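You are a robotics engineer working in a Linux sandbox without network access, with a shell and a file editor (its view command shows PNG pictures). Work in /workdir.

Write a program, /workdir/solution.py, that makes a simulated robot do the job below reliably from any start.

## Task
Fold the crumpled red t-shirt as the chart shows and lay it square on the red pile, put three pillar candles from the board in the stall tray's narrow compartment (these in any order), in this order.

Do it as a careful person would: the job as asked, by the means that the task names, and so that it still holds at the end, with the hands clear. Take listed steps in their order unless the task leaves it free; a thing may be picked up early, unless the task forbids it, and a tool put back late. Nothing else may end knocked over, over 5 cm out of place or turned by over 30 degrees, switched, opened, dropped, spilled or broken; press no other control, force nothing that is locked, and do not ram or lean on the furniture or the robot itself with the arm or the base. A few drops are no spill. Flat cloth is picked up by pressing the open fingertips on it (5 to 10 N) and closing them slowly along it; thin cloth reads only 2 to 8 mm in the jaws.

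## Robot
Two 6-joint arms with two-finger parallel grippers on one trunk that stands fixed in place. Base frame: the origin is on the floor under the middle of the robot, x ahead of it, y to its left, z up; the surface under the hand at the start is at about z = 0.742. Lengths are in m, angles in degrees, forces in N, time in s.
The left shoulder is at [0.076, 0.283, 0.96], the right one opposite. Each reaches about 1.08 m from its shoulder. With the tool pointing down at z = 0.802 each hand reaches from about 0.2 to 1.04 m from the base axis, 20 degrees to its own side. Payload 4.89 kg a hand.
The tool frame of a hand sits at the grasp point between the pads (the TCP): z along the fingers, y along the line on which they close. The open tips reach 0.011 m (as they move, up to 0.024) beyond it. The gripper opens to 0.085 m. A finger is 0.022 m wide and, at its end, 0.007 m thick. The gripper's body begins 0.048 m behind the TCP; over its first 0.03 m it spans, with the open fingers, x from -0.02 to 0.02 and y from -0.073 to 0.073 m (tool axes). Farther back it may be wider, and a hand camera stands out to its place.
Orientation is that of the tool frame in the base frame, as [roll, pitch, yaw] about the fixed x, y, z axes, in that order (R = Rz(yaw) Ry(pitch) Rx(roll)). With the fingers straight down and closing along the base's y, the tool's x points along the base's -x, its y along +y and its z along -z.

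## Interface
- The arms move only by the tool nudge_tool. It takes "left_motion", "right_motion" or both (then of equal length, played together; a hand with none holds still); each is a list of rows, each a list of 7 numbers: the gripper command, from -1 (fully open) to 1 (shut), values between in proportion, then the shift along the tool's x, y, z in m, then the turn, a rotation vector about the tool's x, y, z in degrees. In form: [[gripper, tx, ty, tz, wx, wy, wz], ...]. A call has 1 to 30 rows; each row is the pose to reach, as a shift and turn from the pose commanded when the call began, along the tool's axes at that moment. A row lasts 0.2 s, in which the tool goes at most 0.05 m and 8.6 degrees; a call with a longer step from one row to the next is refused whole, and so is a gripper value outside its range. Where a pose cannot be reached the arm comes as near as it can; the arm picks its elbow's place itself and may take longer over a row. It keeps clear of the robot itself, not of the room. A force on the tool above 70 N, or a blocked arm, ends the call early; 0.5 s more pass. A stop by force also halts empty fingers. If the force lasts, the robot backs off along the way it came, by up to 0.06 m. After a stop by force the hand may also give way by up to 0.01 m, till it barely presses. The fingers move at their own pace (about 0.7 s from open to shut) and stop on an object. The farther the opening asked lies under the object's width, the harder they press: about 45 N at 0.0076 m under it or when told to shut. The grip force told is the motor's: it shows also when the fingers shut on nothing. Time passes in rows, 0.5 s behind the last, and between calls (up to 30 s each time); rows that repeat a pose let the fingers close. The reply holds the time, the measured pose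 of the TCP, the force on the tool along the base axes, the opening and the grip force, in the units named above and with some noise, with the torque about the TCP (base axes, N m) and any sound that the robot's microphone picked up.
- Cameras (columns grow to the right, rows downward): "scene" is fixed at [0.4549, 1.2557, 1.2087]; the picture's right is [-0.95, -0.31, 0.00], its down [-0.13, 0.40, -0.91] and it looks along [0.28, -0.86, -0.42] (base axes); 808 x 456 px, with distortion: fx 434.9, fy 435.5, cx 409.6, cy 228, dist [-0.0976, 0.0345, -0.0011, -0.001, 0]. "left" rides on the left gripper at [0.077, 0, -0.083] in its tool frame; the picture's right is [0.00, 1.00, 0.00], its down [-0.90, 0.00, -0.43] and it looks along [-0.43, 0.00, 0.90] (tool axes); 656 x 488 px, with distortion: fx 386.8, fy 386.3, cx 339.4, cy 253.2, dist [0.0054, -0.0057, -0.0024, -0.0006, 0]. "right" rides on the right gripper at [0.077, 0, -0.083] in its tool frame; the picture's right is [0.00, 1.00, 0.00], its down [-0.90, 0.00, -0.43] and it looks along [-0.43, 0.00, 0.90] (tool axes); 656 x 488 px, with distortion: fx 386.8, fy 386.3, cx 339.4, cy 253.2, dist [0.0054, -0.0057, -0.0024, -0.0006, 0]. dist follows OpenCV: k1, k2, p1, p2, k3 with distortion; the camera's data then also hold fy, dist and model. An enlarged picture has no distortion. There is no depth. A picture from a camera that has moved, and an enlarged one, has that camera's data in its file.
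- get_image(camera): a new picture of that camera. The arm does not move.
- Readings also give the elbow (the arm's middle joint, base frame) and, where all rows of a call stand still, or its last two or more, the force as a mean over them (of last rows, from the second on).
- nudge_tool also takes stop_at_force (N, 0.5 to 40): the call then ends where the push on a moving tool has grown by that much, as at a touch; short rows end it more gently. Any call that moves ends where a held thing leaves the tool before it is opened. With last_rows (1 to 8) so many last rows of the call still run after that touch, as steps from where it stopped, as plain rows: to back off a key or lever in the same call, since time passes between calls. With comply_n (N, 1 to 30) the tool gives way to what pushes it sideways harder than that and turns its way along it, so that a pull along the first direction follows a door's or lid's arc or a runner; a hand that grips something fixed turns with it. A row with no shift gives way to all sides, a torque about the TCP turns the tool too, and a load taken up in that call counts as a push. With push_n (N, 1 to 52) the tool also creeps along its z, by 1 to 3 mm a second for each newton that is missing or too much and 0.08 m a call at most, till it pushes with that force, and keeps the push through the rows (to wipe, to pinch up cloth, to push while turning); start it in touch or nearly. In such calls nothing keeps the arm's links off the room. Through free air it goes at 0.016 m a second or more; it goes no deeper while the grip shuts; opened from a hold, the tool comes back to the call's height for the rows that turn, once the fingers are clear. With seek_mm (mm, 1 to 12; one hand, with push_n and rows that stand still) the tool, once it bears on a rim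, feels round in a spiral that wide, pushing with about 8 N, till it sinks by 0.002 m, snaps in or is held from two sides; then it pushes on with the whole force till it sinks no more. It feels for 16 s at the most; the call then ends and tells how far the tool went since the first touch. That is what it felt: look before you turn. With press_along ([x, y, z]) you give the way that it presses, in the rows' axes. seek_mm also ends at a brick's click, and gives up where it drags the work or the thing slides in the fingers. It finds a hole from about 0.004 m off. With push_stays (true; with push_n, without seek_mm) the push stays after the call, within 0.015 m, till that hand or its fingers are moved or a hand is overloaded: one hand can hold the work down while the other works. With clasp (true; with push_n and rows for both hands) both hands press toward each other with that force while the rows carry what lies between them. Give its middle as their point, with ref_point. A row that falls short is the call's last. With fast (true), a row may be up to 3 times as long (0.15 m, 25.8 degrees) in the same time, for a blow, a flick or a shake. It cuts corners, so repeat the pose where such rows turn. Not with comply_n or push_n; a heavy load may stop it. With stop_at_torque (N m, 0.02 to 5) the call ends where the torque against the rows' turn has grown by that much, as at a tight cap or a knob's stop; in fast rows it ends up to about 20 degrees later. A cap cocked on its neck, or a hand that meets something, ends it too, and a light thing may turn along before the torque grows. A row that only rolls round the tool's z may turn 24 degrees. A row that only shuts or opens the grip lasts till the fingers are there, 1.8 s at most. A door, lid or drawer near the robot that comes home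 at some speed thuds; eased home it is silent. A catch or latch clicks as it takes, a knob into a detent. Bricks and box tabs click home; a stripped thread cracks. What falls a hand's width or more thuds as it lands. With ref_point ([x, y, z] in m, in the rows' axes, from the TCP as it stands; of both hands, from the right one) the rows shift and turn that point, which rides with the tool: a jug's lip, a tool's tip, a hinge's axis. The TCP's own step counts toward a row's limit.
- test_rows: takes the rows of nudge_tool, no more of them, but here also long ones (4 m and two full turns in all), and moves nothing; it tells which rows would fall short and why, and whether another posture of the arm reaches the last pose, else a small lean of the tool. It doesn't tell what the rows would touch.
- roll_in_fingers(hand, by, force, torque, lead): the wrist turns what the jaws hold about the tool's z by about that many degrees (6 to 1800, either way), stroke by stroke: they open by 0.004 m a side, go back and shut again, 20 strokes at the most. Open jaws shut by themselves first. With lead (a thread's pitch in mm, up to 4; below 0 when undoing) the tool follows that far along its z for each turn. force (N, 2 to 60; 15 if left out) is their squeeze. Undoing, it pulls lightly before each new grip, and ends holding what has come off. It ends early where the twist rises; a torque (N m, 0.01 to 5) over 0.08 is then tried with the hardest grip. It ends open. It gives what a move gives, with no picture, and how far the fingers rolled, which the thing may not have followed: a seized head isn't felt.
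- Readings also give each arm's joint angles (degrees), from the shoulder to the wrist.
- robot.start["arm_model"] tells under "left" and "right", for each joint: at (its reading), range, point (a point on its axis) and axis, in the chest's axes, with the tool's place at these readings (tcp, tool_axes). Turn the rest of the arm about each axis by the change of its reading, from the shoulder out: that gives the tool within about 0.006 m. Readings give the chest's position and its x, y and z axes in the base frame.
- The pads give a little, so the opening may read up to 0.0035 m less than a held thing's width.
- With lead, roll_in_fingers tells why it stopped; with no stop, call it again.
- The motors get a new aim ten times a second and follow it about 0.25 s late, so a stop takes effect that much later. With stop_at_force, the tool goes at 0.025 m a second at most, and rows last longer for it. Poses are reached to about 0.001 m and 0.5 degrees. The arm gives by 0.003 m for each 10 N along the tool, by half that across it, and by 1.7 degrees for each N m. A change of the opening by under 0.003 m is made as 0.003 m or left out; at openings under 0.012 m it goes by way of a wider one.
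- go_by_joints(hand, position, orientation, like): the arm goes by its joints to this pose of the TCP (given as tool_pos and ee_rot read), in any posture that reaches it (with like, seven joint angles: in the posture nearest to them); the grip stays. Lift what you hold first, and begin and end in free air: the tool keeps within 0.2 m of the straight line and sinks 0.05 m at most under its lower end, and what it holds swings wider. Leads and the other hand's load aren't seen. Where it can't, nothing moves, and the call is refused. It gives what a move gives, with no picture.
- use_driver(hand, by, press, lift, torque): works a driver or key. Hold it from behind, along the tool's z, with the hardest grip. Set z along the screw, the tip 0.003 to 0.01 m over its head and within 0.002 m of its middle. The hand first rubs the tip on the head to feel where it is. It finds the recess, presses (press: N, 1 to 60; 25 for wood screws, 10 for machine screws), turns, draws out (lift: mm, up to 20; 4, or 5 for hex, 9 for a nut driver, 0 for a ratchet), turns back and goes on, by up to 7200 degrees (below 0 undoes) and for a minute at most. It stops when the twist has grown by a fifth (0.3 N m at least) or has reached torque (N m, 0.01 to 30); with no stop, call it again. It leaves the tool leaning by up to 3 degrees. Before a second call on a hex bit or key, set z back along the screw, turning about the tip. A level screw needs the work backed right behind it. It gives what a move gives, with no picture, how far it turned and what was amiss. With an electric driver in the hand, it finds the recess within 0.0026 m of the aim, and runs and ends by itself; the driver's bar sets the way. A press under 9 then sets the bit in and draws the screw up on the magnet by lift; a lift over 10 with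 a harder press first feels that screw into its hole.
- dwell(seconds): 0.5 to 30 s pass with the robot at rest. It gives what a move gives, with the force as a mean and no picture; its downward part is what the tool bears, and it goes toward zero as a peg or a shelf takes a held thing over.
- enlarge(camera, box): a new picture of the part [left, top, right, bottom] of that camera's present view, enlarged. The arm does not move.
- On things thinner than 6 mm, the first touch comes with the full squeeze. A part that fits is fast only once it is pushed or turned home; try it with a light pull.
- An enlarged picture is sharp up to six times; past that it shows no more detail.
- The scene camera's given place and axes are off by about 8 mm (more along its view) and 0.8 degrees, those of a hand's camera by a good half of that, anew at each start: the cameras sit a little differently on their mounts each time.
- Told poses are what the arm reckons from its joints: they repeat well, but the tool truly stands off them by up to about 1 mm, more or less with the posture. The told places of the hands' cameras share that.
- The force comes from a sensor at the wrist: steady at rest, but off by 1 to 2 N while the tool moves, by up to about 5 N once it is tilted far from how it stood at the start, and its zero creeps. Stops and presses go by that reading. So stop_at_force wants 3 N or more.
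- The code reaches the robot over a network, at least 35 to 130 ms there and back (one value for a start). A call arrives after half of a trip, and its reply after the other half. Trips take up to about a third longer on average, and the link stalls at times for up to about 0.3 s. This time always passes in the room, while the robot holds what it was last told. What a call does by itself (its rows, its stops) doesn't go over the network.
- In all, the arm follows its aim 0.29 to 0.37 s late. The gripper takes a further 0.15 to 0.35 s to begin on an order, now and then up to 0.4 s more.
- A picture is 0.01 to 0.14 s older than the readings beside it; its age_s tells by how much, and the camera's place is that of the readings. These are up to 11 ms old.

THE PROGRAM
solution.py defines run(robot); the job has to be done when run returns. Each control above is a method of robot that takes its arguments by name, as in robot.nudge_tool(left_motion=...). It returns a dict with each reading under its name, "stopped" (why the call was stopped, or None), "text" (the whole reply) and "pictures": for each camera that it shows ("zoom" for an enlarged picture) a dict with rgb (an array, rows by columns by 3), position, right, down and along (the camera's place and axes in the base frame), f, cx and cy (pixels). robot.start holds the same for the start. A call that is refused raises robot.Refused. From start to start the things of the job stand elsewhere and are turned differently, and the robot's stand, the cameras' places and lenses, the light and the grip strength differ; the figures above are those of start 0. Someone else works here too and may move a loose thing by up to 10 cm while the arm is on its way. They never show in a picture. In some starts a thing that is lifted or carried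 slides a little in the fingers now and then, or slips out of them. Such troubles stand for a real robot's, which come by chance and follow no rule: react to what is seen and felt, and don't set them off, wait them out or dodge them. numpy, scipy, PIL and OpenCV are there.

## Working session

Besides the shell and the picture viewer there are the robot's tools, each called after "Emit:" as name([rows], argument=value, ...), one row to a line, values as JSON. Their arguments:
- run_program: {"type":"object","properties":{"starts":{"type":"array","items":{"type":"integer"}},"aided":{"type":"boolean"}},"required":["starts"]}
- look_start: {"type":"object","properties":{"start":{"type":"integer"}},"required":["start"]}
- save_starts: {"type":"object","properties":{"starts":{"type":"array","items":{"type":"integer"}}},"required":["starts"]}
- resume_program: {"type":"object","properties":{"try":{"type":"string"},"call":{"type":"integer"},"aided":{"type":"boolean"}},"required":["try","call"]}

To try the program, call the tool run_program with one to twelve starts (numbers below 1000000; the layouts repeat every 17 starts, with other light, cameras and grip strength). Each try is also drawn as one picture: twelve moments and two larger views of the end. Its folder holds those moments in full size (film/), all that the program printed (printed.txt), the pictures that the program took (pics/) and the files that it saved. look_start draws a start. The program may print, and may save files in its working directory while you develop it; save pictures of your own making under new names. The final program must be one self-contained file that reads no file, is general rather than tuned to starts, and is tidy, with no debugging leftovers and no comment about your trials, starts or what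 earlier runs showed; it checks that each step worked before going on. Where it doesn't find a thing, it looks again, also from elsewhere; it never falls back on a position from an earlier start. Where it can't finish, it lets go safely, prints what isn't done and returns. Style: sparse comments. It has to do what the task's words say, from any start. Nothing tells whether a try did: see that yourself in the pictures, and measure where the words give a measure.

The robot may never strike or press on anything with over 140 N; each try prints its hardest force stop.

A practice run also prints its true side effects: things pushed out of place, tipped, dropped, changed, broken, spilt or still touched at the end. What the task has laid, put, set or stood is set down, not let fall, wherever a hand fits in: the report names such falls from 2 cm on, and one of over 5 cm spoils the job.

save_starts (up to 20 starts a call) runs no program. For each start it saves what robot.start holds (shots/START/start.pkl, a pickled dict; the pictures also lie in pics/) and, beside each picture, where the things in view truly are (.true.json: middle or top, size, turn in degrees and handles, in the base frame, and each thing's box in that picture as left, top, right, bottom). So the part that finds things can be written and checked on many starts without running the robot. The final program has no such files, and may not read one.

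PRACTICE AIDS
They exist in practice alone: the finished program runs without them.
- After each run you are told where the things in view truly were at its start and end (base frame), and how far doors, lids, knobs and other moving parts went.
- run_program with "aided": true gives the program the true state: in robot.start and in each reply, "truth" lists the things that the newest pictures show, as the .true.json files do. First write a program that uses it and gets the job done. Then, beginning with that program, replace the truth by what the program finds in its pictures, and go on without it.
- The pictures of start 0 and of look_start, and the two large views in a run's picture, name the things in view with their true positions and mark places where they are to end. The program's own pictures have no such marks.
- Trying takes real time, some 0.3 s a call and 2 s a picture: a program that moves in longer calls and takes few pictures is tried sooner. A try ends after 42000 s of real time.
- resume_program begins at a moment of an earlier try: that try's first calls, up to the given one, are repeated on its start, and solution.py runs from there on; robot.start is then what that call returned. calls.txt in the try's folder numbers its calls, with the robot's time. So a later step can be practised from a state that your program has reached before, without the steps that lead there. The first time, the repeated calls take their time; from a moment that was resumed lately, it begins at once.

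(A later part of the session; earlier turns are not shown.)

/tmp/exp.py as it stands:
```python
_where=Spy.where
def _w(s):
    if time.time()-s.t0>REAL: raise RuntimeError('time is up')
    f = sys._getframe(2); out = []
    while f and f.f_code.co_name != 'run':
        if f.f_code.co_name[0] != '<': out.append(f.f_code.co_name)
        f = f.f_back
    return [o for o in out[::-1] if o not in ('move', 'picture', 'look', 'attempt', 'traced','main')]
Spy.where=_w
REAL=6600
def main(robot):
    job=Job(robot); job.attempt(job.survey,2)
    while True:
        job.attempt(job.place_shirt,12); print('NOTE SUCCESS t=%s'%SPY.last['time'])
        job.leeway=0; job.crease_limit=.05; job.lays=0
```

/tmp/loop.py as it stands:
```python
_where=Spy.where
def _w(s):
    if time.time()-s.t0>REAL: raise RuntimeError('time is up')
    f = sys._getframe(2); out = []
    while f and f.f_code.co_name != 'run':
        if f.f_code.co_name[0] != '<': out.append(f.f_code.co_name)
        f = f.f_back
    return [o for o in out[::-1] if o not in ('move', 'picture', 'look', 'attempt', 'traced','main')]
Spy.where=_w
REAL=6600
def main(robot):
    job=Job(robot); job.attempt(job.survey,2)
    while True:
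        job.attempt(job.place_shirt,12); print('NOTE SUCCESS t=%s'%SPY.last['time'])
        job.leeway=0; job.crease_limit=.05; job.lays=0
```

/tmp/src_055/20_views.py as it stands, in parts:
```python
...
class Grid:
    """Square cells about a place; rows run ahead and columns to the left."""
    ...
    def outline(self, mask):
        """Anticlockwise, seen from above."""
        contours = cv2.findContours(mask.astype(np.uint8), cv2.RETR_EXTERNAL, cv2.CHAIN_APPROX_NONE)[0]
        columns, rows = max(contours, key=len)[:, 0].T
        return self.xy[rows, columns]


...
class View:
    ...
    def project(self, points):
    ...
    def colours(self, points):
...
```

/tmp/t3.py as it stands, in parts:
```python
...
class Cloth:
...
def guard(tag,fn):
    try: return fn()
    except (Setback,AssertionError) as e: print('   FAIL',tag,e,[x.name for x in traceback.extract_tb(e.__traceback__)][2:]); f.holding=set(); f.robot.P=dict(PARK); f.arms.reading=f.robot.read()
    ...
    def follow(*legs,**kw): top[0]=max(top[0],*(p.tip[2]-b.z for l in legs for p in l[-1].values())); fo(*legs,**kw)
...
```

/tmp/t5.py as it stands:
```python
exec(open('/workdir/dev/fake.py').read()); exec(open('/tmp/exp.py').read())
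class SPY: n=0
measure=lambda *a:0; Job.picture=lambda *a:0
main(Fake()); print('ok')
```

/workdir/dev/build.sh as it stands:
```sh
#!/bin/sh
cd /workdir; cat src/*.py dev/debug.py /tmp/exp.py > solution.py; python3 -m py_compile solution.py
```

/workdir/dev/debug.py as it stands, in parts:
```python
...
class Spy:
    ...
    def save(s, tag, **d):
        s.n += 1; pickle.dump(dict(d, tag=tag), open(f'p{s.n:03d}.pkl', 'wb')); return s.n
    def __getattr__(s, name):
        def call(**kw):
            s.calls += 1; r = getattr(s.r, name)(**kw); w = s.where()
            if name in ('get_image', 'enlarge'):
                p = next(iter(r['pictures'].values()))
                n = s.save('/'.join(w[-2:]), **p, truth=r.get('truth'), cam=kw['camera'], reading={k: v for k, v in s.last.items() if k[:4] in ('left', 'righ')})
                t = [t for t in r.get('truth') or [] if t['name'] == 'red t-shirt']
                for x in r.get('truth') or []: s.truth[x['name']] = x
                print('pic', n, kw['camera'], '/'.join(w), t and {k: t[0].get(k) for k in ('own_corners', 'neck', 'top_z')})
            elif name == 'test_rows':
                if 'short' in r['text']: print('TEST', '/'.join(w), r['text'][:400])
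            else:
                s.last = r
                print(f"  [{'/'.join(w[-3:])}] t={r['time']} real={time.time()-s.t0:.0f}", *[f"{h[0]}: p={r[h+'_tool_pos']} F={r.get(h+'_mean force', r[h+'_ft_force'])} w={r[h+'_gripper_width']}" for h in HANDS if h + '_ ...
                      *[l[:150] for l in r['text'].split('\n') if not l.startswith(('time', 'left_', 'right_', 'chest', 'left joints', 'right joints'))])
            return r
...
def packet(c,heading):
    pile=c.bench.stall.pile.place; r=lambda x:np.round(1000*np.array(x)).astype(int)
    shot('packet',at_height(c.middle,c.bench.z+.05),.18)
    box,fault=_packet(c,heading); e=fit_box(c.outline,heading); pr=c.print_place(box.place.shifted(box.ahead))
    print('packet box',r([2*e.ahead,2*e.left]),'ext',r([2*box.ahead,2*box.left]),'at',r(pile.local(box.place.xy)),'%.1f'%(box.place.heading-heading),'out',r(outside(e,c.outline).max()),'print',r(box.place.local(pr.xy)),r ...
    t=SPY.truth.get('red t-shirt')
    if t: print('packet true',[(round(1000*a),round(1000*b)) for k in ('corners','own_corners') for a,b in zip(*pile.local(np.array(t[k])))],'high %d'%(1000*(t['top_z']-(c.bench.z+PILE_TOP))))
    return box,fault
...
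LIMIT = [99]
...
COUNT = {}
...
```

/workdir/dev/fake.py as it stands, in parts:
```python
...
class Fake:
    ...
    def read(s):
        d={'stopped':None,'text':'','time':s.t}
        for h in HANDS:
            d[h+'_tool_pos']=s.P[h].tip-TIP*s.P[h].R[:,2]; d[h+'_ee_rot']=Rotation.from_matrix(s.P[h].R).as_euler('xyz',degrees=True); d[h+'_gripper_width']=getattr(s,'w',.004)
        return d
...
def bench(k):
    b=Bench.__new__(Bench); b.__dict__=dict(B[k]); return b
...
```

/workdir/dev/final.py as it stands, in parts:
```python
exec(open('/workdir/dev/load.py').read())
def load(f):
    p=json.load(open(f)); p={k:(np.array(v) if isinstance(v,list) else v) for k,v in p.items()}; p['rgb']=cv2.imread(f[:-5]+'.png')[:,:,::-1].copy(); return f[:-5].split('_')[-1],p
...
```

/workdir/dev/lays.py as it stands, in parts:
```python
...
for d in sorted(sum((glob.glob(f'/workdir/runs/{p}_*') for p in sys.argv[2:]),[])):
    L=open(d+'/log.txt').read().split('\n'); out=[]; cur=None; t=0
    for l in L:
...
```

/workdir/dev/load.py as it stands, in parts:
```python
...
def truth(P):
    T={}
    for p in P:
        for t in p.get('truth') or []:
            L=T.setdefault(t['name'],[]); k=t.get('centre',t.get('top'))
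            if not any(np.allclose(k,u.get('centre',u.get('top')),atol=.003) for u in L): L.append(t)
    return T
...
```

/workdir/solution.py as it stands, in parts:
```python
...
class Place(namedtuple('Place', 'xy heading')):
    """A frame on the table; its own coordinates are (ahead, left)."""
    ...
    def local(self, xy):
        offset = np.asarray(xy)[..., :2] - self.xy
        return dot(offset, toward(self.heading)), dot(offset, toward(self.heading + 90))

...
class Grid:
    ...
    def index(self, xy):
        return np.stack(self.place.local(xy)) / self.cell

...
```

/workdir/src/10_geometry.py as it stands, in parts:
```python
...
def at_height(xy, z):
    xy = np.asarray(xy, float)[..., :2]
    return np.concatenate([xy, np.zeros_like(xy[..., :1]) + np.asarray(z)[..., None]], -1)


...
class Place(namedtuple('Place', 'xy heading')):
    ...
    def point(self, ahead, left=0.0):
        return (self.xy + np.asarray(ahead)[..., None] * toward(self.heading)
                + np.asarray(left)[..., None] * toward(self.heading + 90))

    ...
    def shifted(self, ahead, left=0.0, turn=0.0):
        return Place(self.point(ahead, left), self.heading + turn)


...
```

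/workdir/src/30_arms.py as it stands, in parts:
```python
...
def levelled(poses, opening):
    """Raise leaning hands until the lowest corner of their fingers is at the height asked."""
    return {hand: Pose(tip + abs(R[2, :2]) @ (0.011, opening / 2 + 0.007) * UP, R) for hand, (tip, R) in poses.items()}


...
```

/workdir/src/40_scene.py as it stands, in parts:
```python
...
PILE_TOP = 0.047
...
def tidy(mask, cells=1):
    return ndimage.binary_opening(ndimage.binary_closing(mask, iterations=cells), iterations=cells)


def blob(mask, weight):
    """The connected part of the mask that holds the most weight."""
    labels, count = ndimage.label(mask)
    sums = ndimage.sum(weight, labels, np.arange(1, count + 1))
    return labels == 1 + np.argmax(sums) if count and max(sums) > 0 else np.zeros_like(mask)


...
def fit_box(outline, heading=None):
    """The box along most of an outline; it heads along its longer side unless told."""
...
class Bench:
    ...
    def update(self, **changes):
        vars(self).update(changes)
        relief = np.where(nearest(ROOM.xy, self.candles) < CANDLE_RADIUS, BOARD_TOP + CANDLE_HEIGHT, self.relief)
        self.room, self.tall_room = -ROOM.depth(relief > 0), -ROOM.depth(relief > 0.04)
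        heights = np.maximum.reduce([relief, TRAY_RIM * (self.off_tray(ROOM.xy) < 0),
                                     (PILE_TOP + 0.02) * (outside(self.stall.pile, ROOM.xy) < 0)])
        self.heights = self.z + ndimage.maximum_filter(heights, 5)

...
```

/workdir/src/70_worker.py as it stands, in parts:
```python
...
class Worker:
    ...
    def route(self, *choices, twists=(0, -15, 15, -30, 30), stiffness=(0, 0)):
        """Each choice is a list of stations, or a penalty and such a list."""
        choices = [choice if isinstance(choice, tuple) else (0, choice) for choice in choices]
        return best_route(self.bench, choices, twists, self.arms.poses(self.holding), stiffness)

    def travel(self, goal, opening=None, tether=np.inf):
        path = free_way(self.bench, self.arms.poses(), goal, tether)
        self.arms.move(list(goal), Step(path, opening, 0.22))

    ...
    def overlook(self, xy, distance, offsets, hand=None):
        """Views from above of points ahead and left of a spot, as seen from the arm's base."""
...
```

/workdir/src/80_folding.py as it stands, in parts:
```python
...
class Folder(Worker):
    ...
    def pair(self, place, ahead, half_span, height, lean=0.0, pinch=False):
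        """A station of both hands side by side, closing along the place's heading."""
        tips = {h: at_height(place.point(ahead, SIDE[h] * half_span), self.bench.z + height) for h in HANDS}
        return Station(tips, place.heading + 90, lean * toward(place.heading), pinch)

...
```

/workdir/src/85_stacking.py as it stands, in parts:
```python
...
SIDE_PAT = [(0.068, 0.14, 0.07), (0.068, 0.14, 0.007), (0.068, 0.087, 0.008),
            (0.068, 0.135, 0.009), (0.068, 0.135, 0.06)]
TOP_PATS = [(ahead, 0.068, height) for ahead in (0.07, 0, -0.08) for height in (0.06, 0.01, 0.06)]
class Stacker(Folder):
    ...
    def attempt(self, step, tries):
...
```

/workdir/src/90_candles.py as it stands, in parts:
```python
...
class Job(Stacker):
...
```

View /tmp/a.png

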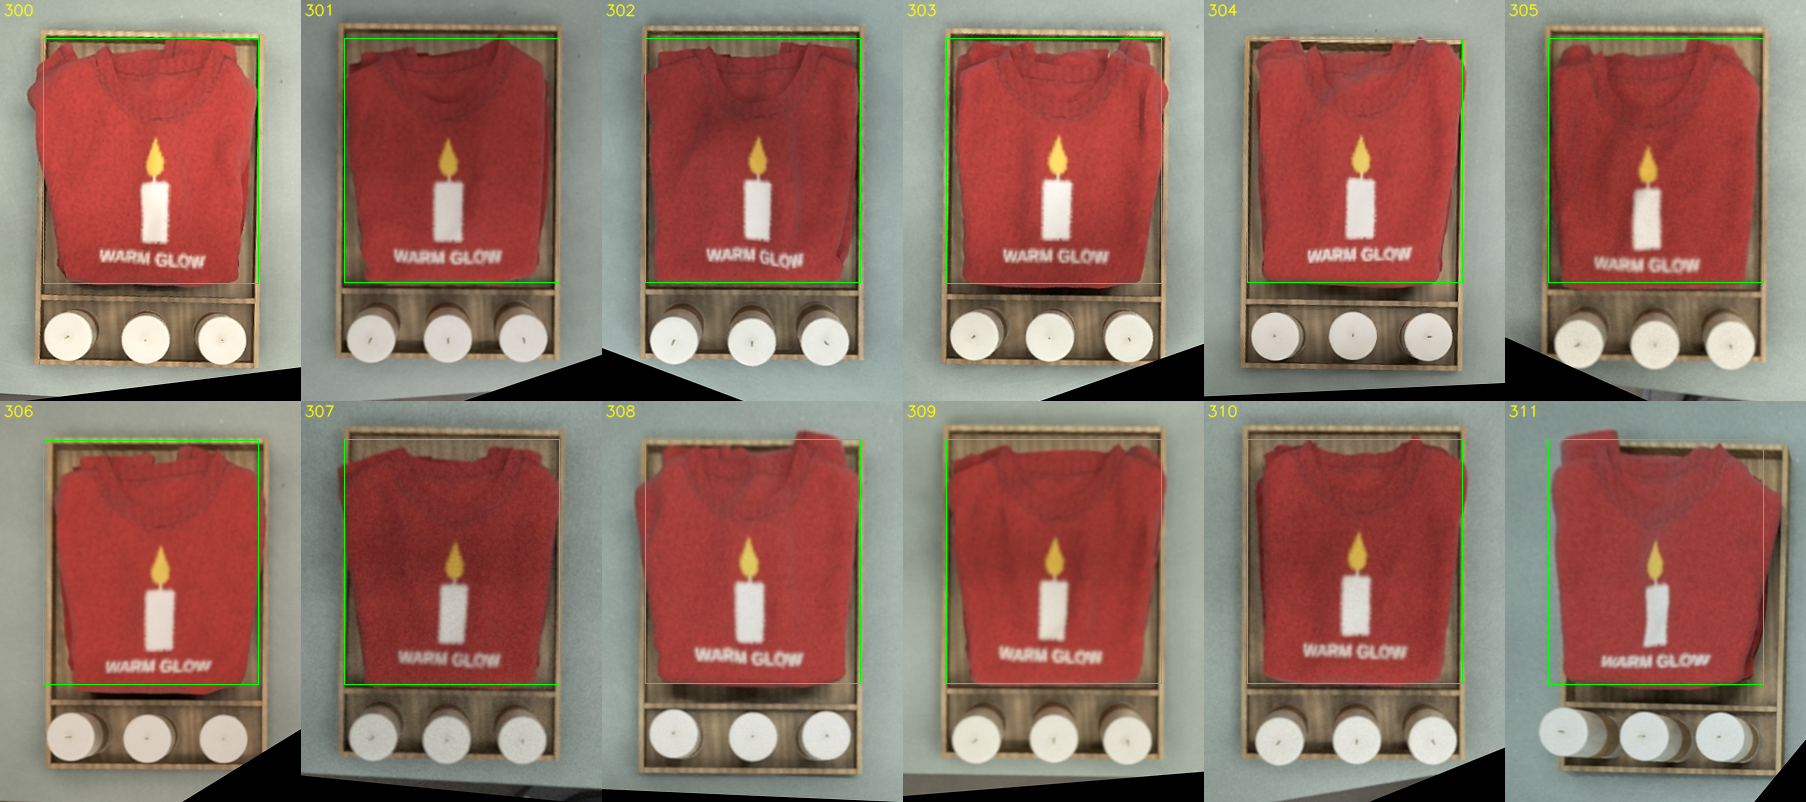

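```bash
cd /workdir && cp solution.py solution_076.py && cat > /tmp/w.py <<'E'
exec(open('/workdir/dev/load.py').read())
rows=[]
for r in sorted(glob.glob('/workdir/runs/07[0-5]_*')):
    try: L=open(r+'/log.txt').read().split('\n')
    except: continue
    ext=None; n=0; order=[]
    for l in L:
        if l.startswith('flat (array'): ext=np.array(re.search(r'ext \[(.*?)\]',l)[1].split(),float)
        if l.startswith('  print'): pr=np.array(re.search(r'\[(.*?)\]',l)[1].split(),float)
        if l.startswith('STEP tuck'): order.append(l.split()[5]+('H' if 'True' in l else ''))
        if l.startswith('STEP stack'):
            n=0; e=ext; m=re.search(r'array\(\[(.*?)\]\), heading=np.float64\((.*?)\)',l); S=Place(np.array(m[1].split(','),float),float(m[2])); st=T if ext is not None else None
        if l.startswith('STEP carry'): n+=1
        if l.startswith('pic') and 'own_corners' in l: T=eval(l[l.index('{'):])
        if l.startswith('packet box'): pb=l
        if l.startswith('packet patted') and n==1 and e is not None:
            c=np.array(eval(l[l.index('['):l.index(']')+1])); sa,sl=S.local(np.array(st['own_corners'])); 
            out=int(re.search(r'out (\d+)',pb)[1]); p=int(re.search(r'print \[\s*(-?\d+)',pb)[1]); at=int(re.search(r'at \[\s*(-?\d+)',pb)[1])
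            print(r.split('/')[-1],order[-2:],'strip',(e*1000).round().astype(int),'pr',round(pr[0]*1000),'hem',(sa[:2]*1000).round().astype(int),(sl[:2]*1000).round().astype(int),'| box',c[:4,0].min(),c[:4,0].max(),'hem',c[4:6,0],c[4:6,1],'print',p+at,'out',out)
            rows.append([e[0]*1000,e[1]*1000,pr[0]*1000,*sa[:2]*1000,*c[4:6,0],p+at,out,c[:4,0].min()])
R=np.array(rows); print(R.mean(0).round(1),R.std(0).round(1)); print(np.corrcoef(R.T).round(2))
E
python3 /tmp/w.py
```

```text
070_start208 ['Place(xy=array([0.867,', 'Place(xy=array([0.893,'] strip [   0 -488  110  -98] pr -161 hem [-476 -484] [ 64 -19] | box -117 106 hem [115 118] [ 54 -43] print -52 out 10
070_start214 ['Place(xy=array([', 'Place(xy=array(['] strip [  -1 -489  109  -99] pr -160 hem [-477 -483] [ 45 -26] | box -112 108 hem [117 128] [ 43 -51] print -48 out 12
070_start215 ['Place(xy=array([', 'Place(xy=array([0.952,'] strip [   6 -485   87  -94] pr -157 hem [-475 -472] [ 14 -12] | box -120 111 hem [120 116] [ 52 -38] print -46 out 12
070_start217 ['Place(xy=array([0.882,', 'Place(xy=array([0.885,'] strip [  -2 -491  101  -98] pr -167 hem [-482 -491] [ 42 -15] | box -119 129 hem [115 134] [ 60 -26] print -59 out 17
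070_start217 ['Place(xy=array([0.877,', 'Place(xy=array([0.879,'] strip [   0 -490   99 -102] pr -165 hem [-492 -483] [ 33 -39] | box -114 119 hem [121 120] [ 44 -19] print -58 out 10
071_start216 ['Place(xy=array([', 'Place(xy=array([0.84'] strip [  -1 -491  101 -101] pr -168 hem [-485 -487] [ 44 -17] | box -117 111 hem [115 124] [ 39 -31] print -58 out 12
071_start218 ['Place(xy=array([', 'Place(xy=array(['] strip [  -4 -493  102  -97] pr -164 hem [-481 -485] [ 34 -21] | box -115 127 hem [126 135] [ 59 -43] print -54 out 12
071_start219 ['Place(xy=array([H', 'Place(xy=array(['] strip [  -2 -490   96  -98] pr -169 hem [-478 -483] [ 26 -24] | box -115 124 hem [132 107] [ 56 -87] print -59 out 15
071_start219 ['Place(xy=array([H', 'Place(xy=array(['] strip [  -2 -492   98  -98] pr -165 hem [-489 -456] [46 -6] | box -115 123 hem [102 121] [ 87 -30] print -58 out 14
071_start220 ['Place(xy=array([0.815,', 'Place(xy=array([0.813,'] strip [  -2 -492   98 -102] pr -170 hem [-482 -487] [ 34 -17] | box -116 121 hem [110 123] [ 30 -25] print -59 out 9
073_start222 ['1', '-1'] strip [  -3 -493   95  -95] pr -163 hem [-483 -479] [31 -1] | box -118 108 hem [120 118] [ 54 -63] print -49 out 8
073_start223 ['-1', '1'] strip [  -3 -495   96  -95] pr -168 hem [-459 -487] [ 26 -23] | box -118 117 hem [118 117] [ 53 -88] print -58 out 14
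073_start223 ['-1', '1'] strip [   1 -490  101  -96] pr -155 hem [-474 -479] [ 33 -28] | box -123 99 hem [113 103] [ 60 -63] print -45 out 10
073_start224 ['1', '-1'] strip [   5 -479   96  -94] pr -155 hem [-473 -475] [39 -8] | box -116 102 hem [114 119] [ 61 -55] print -44 out 12
073_start226 ['-1', '1'] strip [   2 -495   95  -95] pr -165 hem [-480 -494] [ 28 -23] | box -118 105 hem [116 125] [ 33 -64] print -57 out 12
073_start226 ['-1', '1'] strip [  -1 -491   99 -101] pr -166 hem [-488 -481] [ 15 -48] | box -121 108 hem [130  90] [  38 -144] print -66 out 15
073_start227 ['-1', '1'] strip [  -2 -490   95  -96] pr -161 hem [-474 -494] [ 26 -26] | box -114 105 hem [115 111] [ 42 -42] print -48 out 6
073_start228 ['-1H', '1'] strip [   1 -487   96  -96] pr -164 hem [-476 -487] [ 28 -27] | box -120 100 hem [111 116] [ 53 -53] print -54 out 11
073_start230 ['-1H', '1'] strip [   3 -492   95  -97] pr -158 hem [-470 -486] [ 29 -32] | box -116 129 hem [ 97 134] [110 -34] print -45 out 18
073_start230 ['-1H', '1'] strip [  -8 -481   92  -99] pr -161 hem [-451 -473] [-15 -67] | box -112 105 hem [99 93] [-14 -85] print -43 out 12
073_start236 ['1H', '-1'] strip [  -3 -492   98  -98] pr -167 hem [-479 -488] [ 23 -37] | box -118 120 hem [126 134] [ 55 -72] print -54 out 10
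073_start237 ['1H', '-1'] strip [   3 -491  107  -96] pr -167 hem [-478 -479] [43 -8] | box -125 118 hem [113 120] [ 85 -13] print -55 out 10
075_start256 ['-1', '1'] strip [   0 -495  101  -96] pr -158 hem [-473 -484] [ 54 -28] | box -117 105 hem [108 124] [ 72 -36] print -45 out 10
075_start256 ['1', '-1'] strip [   1 -490  101  -98] pr -169 hem [-486 -468] [ 22 -29] | box -114 122 hem [121 128] [ 35 -64] print -52 out 11
075_start257 ['-1', '1'] strip [   2 -500   96  -98] pr -166 hem [-473 -494] [ 27 -27] | box -116 87 hem [116  94] [ 52 -99] print -56 out 22
075_start257 ['-1', '1'] strip [  -3 -493   94  -98] pr -169 hem [-479 -489] [ 10 -24] | box -116 122 hem [125 130] [ 49 -38] print -60 out 15
075_start259 ['1', '-1'] strip [   0 -485   96  -95] pr -159 hem [-471 -485] [ 23 -17] | box -124 110 hem [117 123] [ 66 -77] print -54 out 14
075_start260 ['-1H', '1'] strip [  -2 -496  106  -99] pr -169 hem [-488 -494] [ 48 -20] | box -120 119 hem [117 127] [ 39 -23] print -58 out 14
075_start260 ['-1', '1'] strip [  -2 -499   98  -97] pr -165 hem [-481 -494] [ 22 -32] | box -116 116 hem [122 131] [ 61 -57] print -57 out 13
075_start264 ['-1H', '1'] strip [   4 -490   96  -96] pr -160 hem [-459 -489] [ 16 -26] | box -116 116 hem [ 93 124] [ 28 -71] print -50 out 15
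075_start266 ['1', '-1'] strip [  -1 -486   93  -93] pr -168 hem [-470 -485] [19 -8] | box -118 102 hem [118 122] [ 39 -60] print -53 out 14
075_start266 ['-1', '1'] strip [  -5 -489  100  -97] pr -166 hem [-477 -478] [ 11 -29] | box -113 130 hem [124  96] [ 26 -95] print -53 out 19
075_start268 ['-1H', '1'] strip [   3 -489   99  -98] pr -166 hem [-476 -489] [ 34 -23] | box -116 124 hem [119 128] [ 41 -64] print -50 out 14
075_start269 ['-1', '1'] strip [  -1 -493  102  -99] pr -162 hem [-482 -488] [ 42 -27] | box -112 120 hem [121 130] [ 89 -41] print -53 out 15
075_start269 ['-1', '1'] strip [  -1 -497   94  -95] pr -162 hem [-476 -481] [ 27 -14] | box -119 119 hem [115 122] [ 53 -26] print -50 out 11
075_start270 ['-1H', '1'] strip [  -3 -488   99  -97] pr -170 hem [-475 -477] [35 -8] | box -117 123 hem [114 135] [ 72 -51] print -58 out 14
075_start271 ['1', '-1'] strip [   2 -476  101 -103] pr -151 hem [-471 -472] [ 59 -23] | box -117 104 hem [108 118] [ 57 -35] print -45 out 15
075_start271 ['-1', '1'] strip [  -1 -486   99  -97] pr -165 hem [-481 -484] [ 20 -32] | box -118 122 hem [118 125] [ 42 -37] print -55 out 12
[  -0.5 -490.2 -163.7 -476.8 -483.3  115.8  120.1  -53.1   12.9 -117.1] [ 2.8  4.9  4.6  8.   7.9  8.2 11.7  5.4  3.   3. ]
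[[ 1.    0.17  0.43  0.01  0.   -0.22  0.11  0.29  0.05 -0.33]
 [ 0.17  1.    0.48  0.33  0.48 -0.21 -0.15  0.45 -0.1   0.02]
 [ 0.43  0.48  1.    0.38  0.24 -0.41 -0.14  0.79 -0.11 -0.06]
 [ 0.01  0.33  0.38  1.   -0.02 -0.5  -0.25  0.53  0.15  0.04]
 [ 0.    0.48  0.24 -0.02  1.   -0.19 -0.19  0.26 -0.09  0.07]
 [-0.22 -0.21 -0.41 -0.5  -0.19  1.   -0.05 -0.47 -0.02 -0.04]
 [ 0.11 -0.15 -0.14 -0.25 -0.19 -0.05  1.   -0.05 -0.16  0.03]
 [ 0.29  0.45  0.79  0.53  0.26 -0.47 -0.05  1.   -0.23  0.15]
 [ 0.05 -0.1  -0.11  0.15 -0.09 -0.02 -0.16 -0.23  1.    0.12]
 [-0.33  0.02 -0.06  0.04  0.07 -0.04  0.03  0.15  0.12  1.  ]]
```

```bash
cd /workdir && python3 - <<'E'
s=open('/tmp/loop.py').read().split('REAL=6600')[0]
s+='''REAL=4500
def meas(s,tag):
    pile=s.bench.stall.pile.place; v=s.overlook(pile.xy,.45,[(0,0)])[0]; g=Grid(pile,.16,.15,.001); pts=at_height(g.xy,s.bench.z+PILE_TOP+.016)
    im=cv2.remap(v.rgb,v.project(pts).astype(np.float32),None,cv2.INTER_CUBIC); red=v.colours(pts).red
    o=g.outline(ndimage.binary_fill_holes(blob(tidy(red,2),red))); e=fit_box(o,pile.heading); a,l=e.place.local(o); r=lambda x:np.round(1000*np.array(x)).astype(int)
    q=g.index(pile.point(np.array([-.122,.122]),np.array([-.105,.105]))).astype(int); cv2.rectangle(im,(q[1,0],q[0,0]),(q[1,1],q[0,1]),(0,255,0),1)
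    SPY.save('top '+tag,rgb=im[::-1,::-1].copy()); t=SPY.truth['red t-shirt']
    print('MEAS',tag,'body',r([2*e.ahead,2*e.left]),'ext',r([np.ptp(a),np.ptp(l)]),'at',r(pile.local(e.place.xy)),'out far',r(a.max()-e.ahead),'sides',r([l.max()-e.left,-l.min()-e.left]),'hem',r(pile.local(np.array(t['own_corners'][:2]))[0]),'high',r(t['top_z']-s.bench.z-PILE_TOP))
def pat(s,way,opening):
    pile=s.bench.stall.pile.place
    above,*legs=s.route([s.pair(pile.shifted(0,sum(x)),a,h,PILE_TOP+z) for a,h,z,*x in way],twists=[0])
    s.travel(above[-1],opening); s.follow(*([levelled(p,opening) for p in leg] for leg in legs),speed=.06)
def far(to): return [(a,.058,z,x) for x in(-.011,.011) for a,z in [(.148,.06),(.148,.002),(to,.002),(.145,.004)][x>0:]]+[(.145,.058,.06,.011)]
def square_up(s):
    meas(s,'laid')
    if SPY.k%2:
        pat(s,far(.112),0); meas(s,'far112'); pat(s,SIDE_PAT,.05); meas(s,'side')
    else:
        pat(s,SIDE_PAT,.05); meas(s,'side'); pat(s,far(.112),0); meas(s,'far112')
    pat(s,TOP_PATS,.05); meas(s,'top')
    pat(s,far(.1),0); meas(s,'far100'); pat(s,TOP_PATS[:3],.05); meas(s,'top2')
    raise RuntimeError('done')
Job.square_up=square_up
def main(robot):
    job=Job(robot); job.attempt(job.survey,2); LIMIT[0]=1; COUNT.update(unfurl=1); job.attempt(job.place_shirt,12)
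'''
open('/tmp/exp.py','w').write(s)
open('/tmp/t5.py','w').write('''exec(open('/tmp/t3.py').read().split("if __name__")[0])
exec('def pat'+open('/tmp/exp.py').read().split('def pat')[1].split('def square_up')[0])
for r in sorted(glob.glob('/workdir/runs/07[35]_*')):
    m=re.search(r'STEP square_up call (\\d+)',open(r+'/log.txt').read())
    if m:
        f,_=job(r.split('/')[-1]+'/state'+m[1]); print(r[-3:],int(r[-3:])%17,end=' '); guard('far',lambda:pat(f,far(.1),0))
''')
E
V=1 python3 /tmp/t5.py | cut -c1-200; dev/build.sh
```

```text
221 0    pat 0.2s l: [0.83 0.42] yaw -125 leans [0, 0, 0, 0, 0, 0, 0, 0] r: [0.76 0.33] yaw 58 leans [32, 32, 32, 32, 41, 45, 45, 45]
222 1    pat 0.3s l: [0.76 0.34] yaw -89 leans [10, 10, 10, 10, 10, 10, 10, 10] r: [0.76 0.22] yaw 90 leans [14, 14, 14, 14, 14, 14, 14, 14]
223 2    pat 0.3s l: [0.96 0.11] yaw -102 leans [14, 14, 14, 14, 14, 14, 14, 14] r: [ 0.94 -0.01] yaw 76 leans [14, 14, 14, 14, 22, 22, 22, 22]
224 3    pat 0.3s l: [0.71 0.38] yaw -94 leans [10, 10, 10, 10, 10, 10, 10, 10] r: [0.71 0.26] yaw 85 leans [14, 14, 14, 14, 14, 14, 14, 14]
226 5    pat 0.3s l: [1.02 0.18] yaw -140 leans [22, 22, 22, 22, 22, 22, 22, 22] r: [0.93 0.1 ] yaw 39 leans [32, 32, 32, 32, 32, 32, 32, 32]
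227 6    pat 0.3s l: [0.94 0.27] yaw -134 leans [0, 0, 0, 0, 0, 0, 0, 10] r: [0.86 0.18] yaw 46 leans [30, 30, 30, 30, 30, 30, 30, 30]
228 7    pat 0.3s l: [0.7  0.33] yaw -83 leans [0, 0, 0, 0, 0, 0, 0, 0] r: [0.71 0.21] yaw -263 leans [20, 20, 20, 20, 20, 20, 20, 20]
230 9    pat 0.3s l: [1.03 0.16] yaw -99 leans [32, 22, 22, 22, 22, 22, 22, 22] r: [1.01 0.05] yaw 73 leans [36, 36, 28, 36, 42, 28, 42, 42]
236 15    pat 0.3s l: [1.03 0.16] yaw -113 leans [32, 22, 22, 22, 22, 22, 22, 28] r: [0.99 0.05] yaw 64 leans [36, 36, 36, 36, 45, 36, 36, 45]
237 16    pat 0.3s l: [0.69 0.36] yaw -75 leans [0, 0, 0, 0, 0, 0, 0, 0] r: [0.72 0.24] yaw -255 leans [20, 20, 20, 20, 20, 20, 20, 20]
246 8    pat 0.3s l: [0.72 0.52] yaw -107 leans [0, 0, 0, 0, 0, 0, 0, 0] r: [0.69 0.4 ] yaw 70 leans [32, 32, 32, 32, 41, 32, 41, 41]
256 1    pat 0.3s l: [0.75 0.36] yaw -89 leans [10, 10, 10, 10, 10, 10, 10, 10] r: [0.75 0.24] yaw -270 leans [14, 14, 14, 14, 14, 14, 14, 22]
257 2    pat 0.3s l: [0.96 0.11] yaw -102 leans [14, 14, 14, 14, 14, 14, 14, 14] r: [ 0.94 -0.  ] yaw 76 leans [14, 14, 14, 14, 22, 22, 22, 22]
259 4    pat 0.3s l: [0.82 0.33] yaw -111 leans [0, 0, 0, 0, 0, 0, 0, 0] r: [0.78 0.22] yaw 69 leans [20, 20, 20, 20, 20, 20, 20, 20]
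260 5    pat 0.2s l: [1.02 0.17] yaw -141 leans [22, 22, 22, 22, 22, 22, 22, 22] r: [0.93 0.1 ] yaw 38 leans [32, 32, 32, 32, 32, 32, 32, 32]
263 8    pat 0.3s l: [0.7  0.53] yaw -109 leans [0, 0, 0, 0, 0, 0, 0, 0] r: [0.66 0.42] yaw 69 leans [32, 32, 32, 32, 40, 40, 40, 40]
264 9    pat 0.3s l: [1.03 0.16] yaw -101 leans [30, 20, 20, 20, 20, 20, 20, 22] r: [1.   0.05] yaw 73 leans [36, 36, 28, 36, 42, 28, 42, 42]
266 11    pat 0.3s l: [0.89 0.29] yaw -104 leans [0, 0, 0, 0, 0, 0, 0, 0] r: [0.86 0.18] yaw 75 leans [22, 22, 22, 22, 28, 28, 28, 28]
268 13    pat 0.3s l: [0.71 0.37] yaw -82 leans [10, 10, 10, 10, 10, 10, 10, 10] r: [0.72 0.26] yaw -263 leans [14, 14, 14, 14, 14, 14, 14, 14]
269 14    pat 0.3s l: [0.92 0.26] yaw -116 leans [0, 0, 0, 0, 0, 0, 0, 0] r: [0.87 0.15] yaw 62 leans [22, 22, 22, 22, 22, 22, 22, 22]
270 15    pat 0.3s l: [1.03 0.16] yaw -113 leans [32, 22, 22, 22, 22, 22, 22, 22] r: [0.99 0.05] yaw 64 leans [36, 36, 36, 36, 45, 36, 36, 36]
271 16    pat 0.3s l: [0.69 0.36] yaw -76 leans [0, 0, 0, 0, 0, 0, 0, 0] r: [0.72 0.25] yaw -256 leans [20, 20, 20, 20, 20, 20, 20, 20]
```

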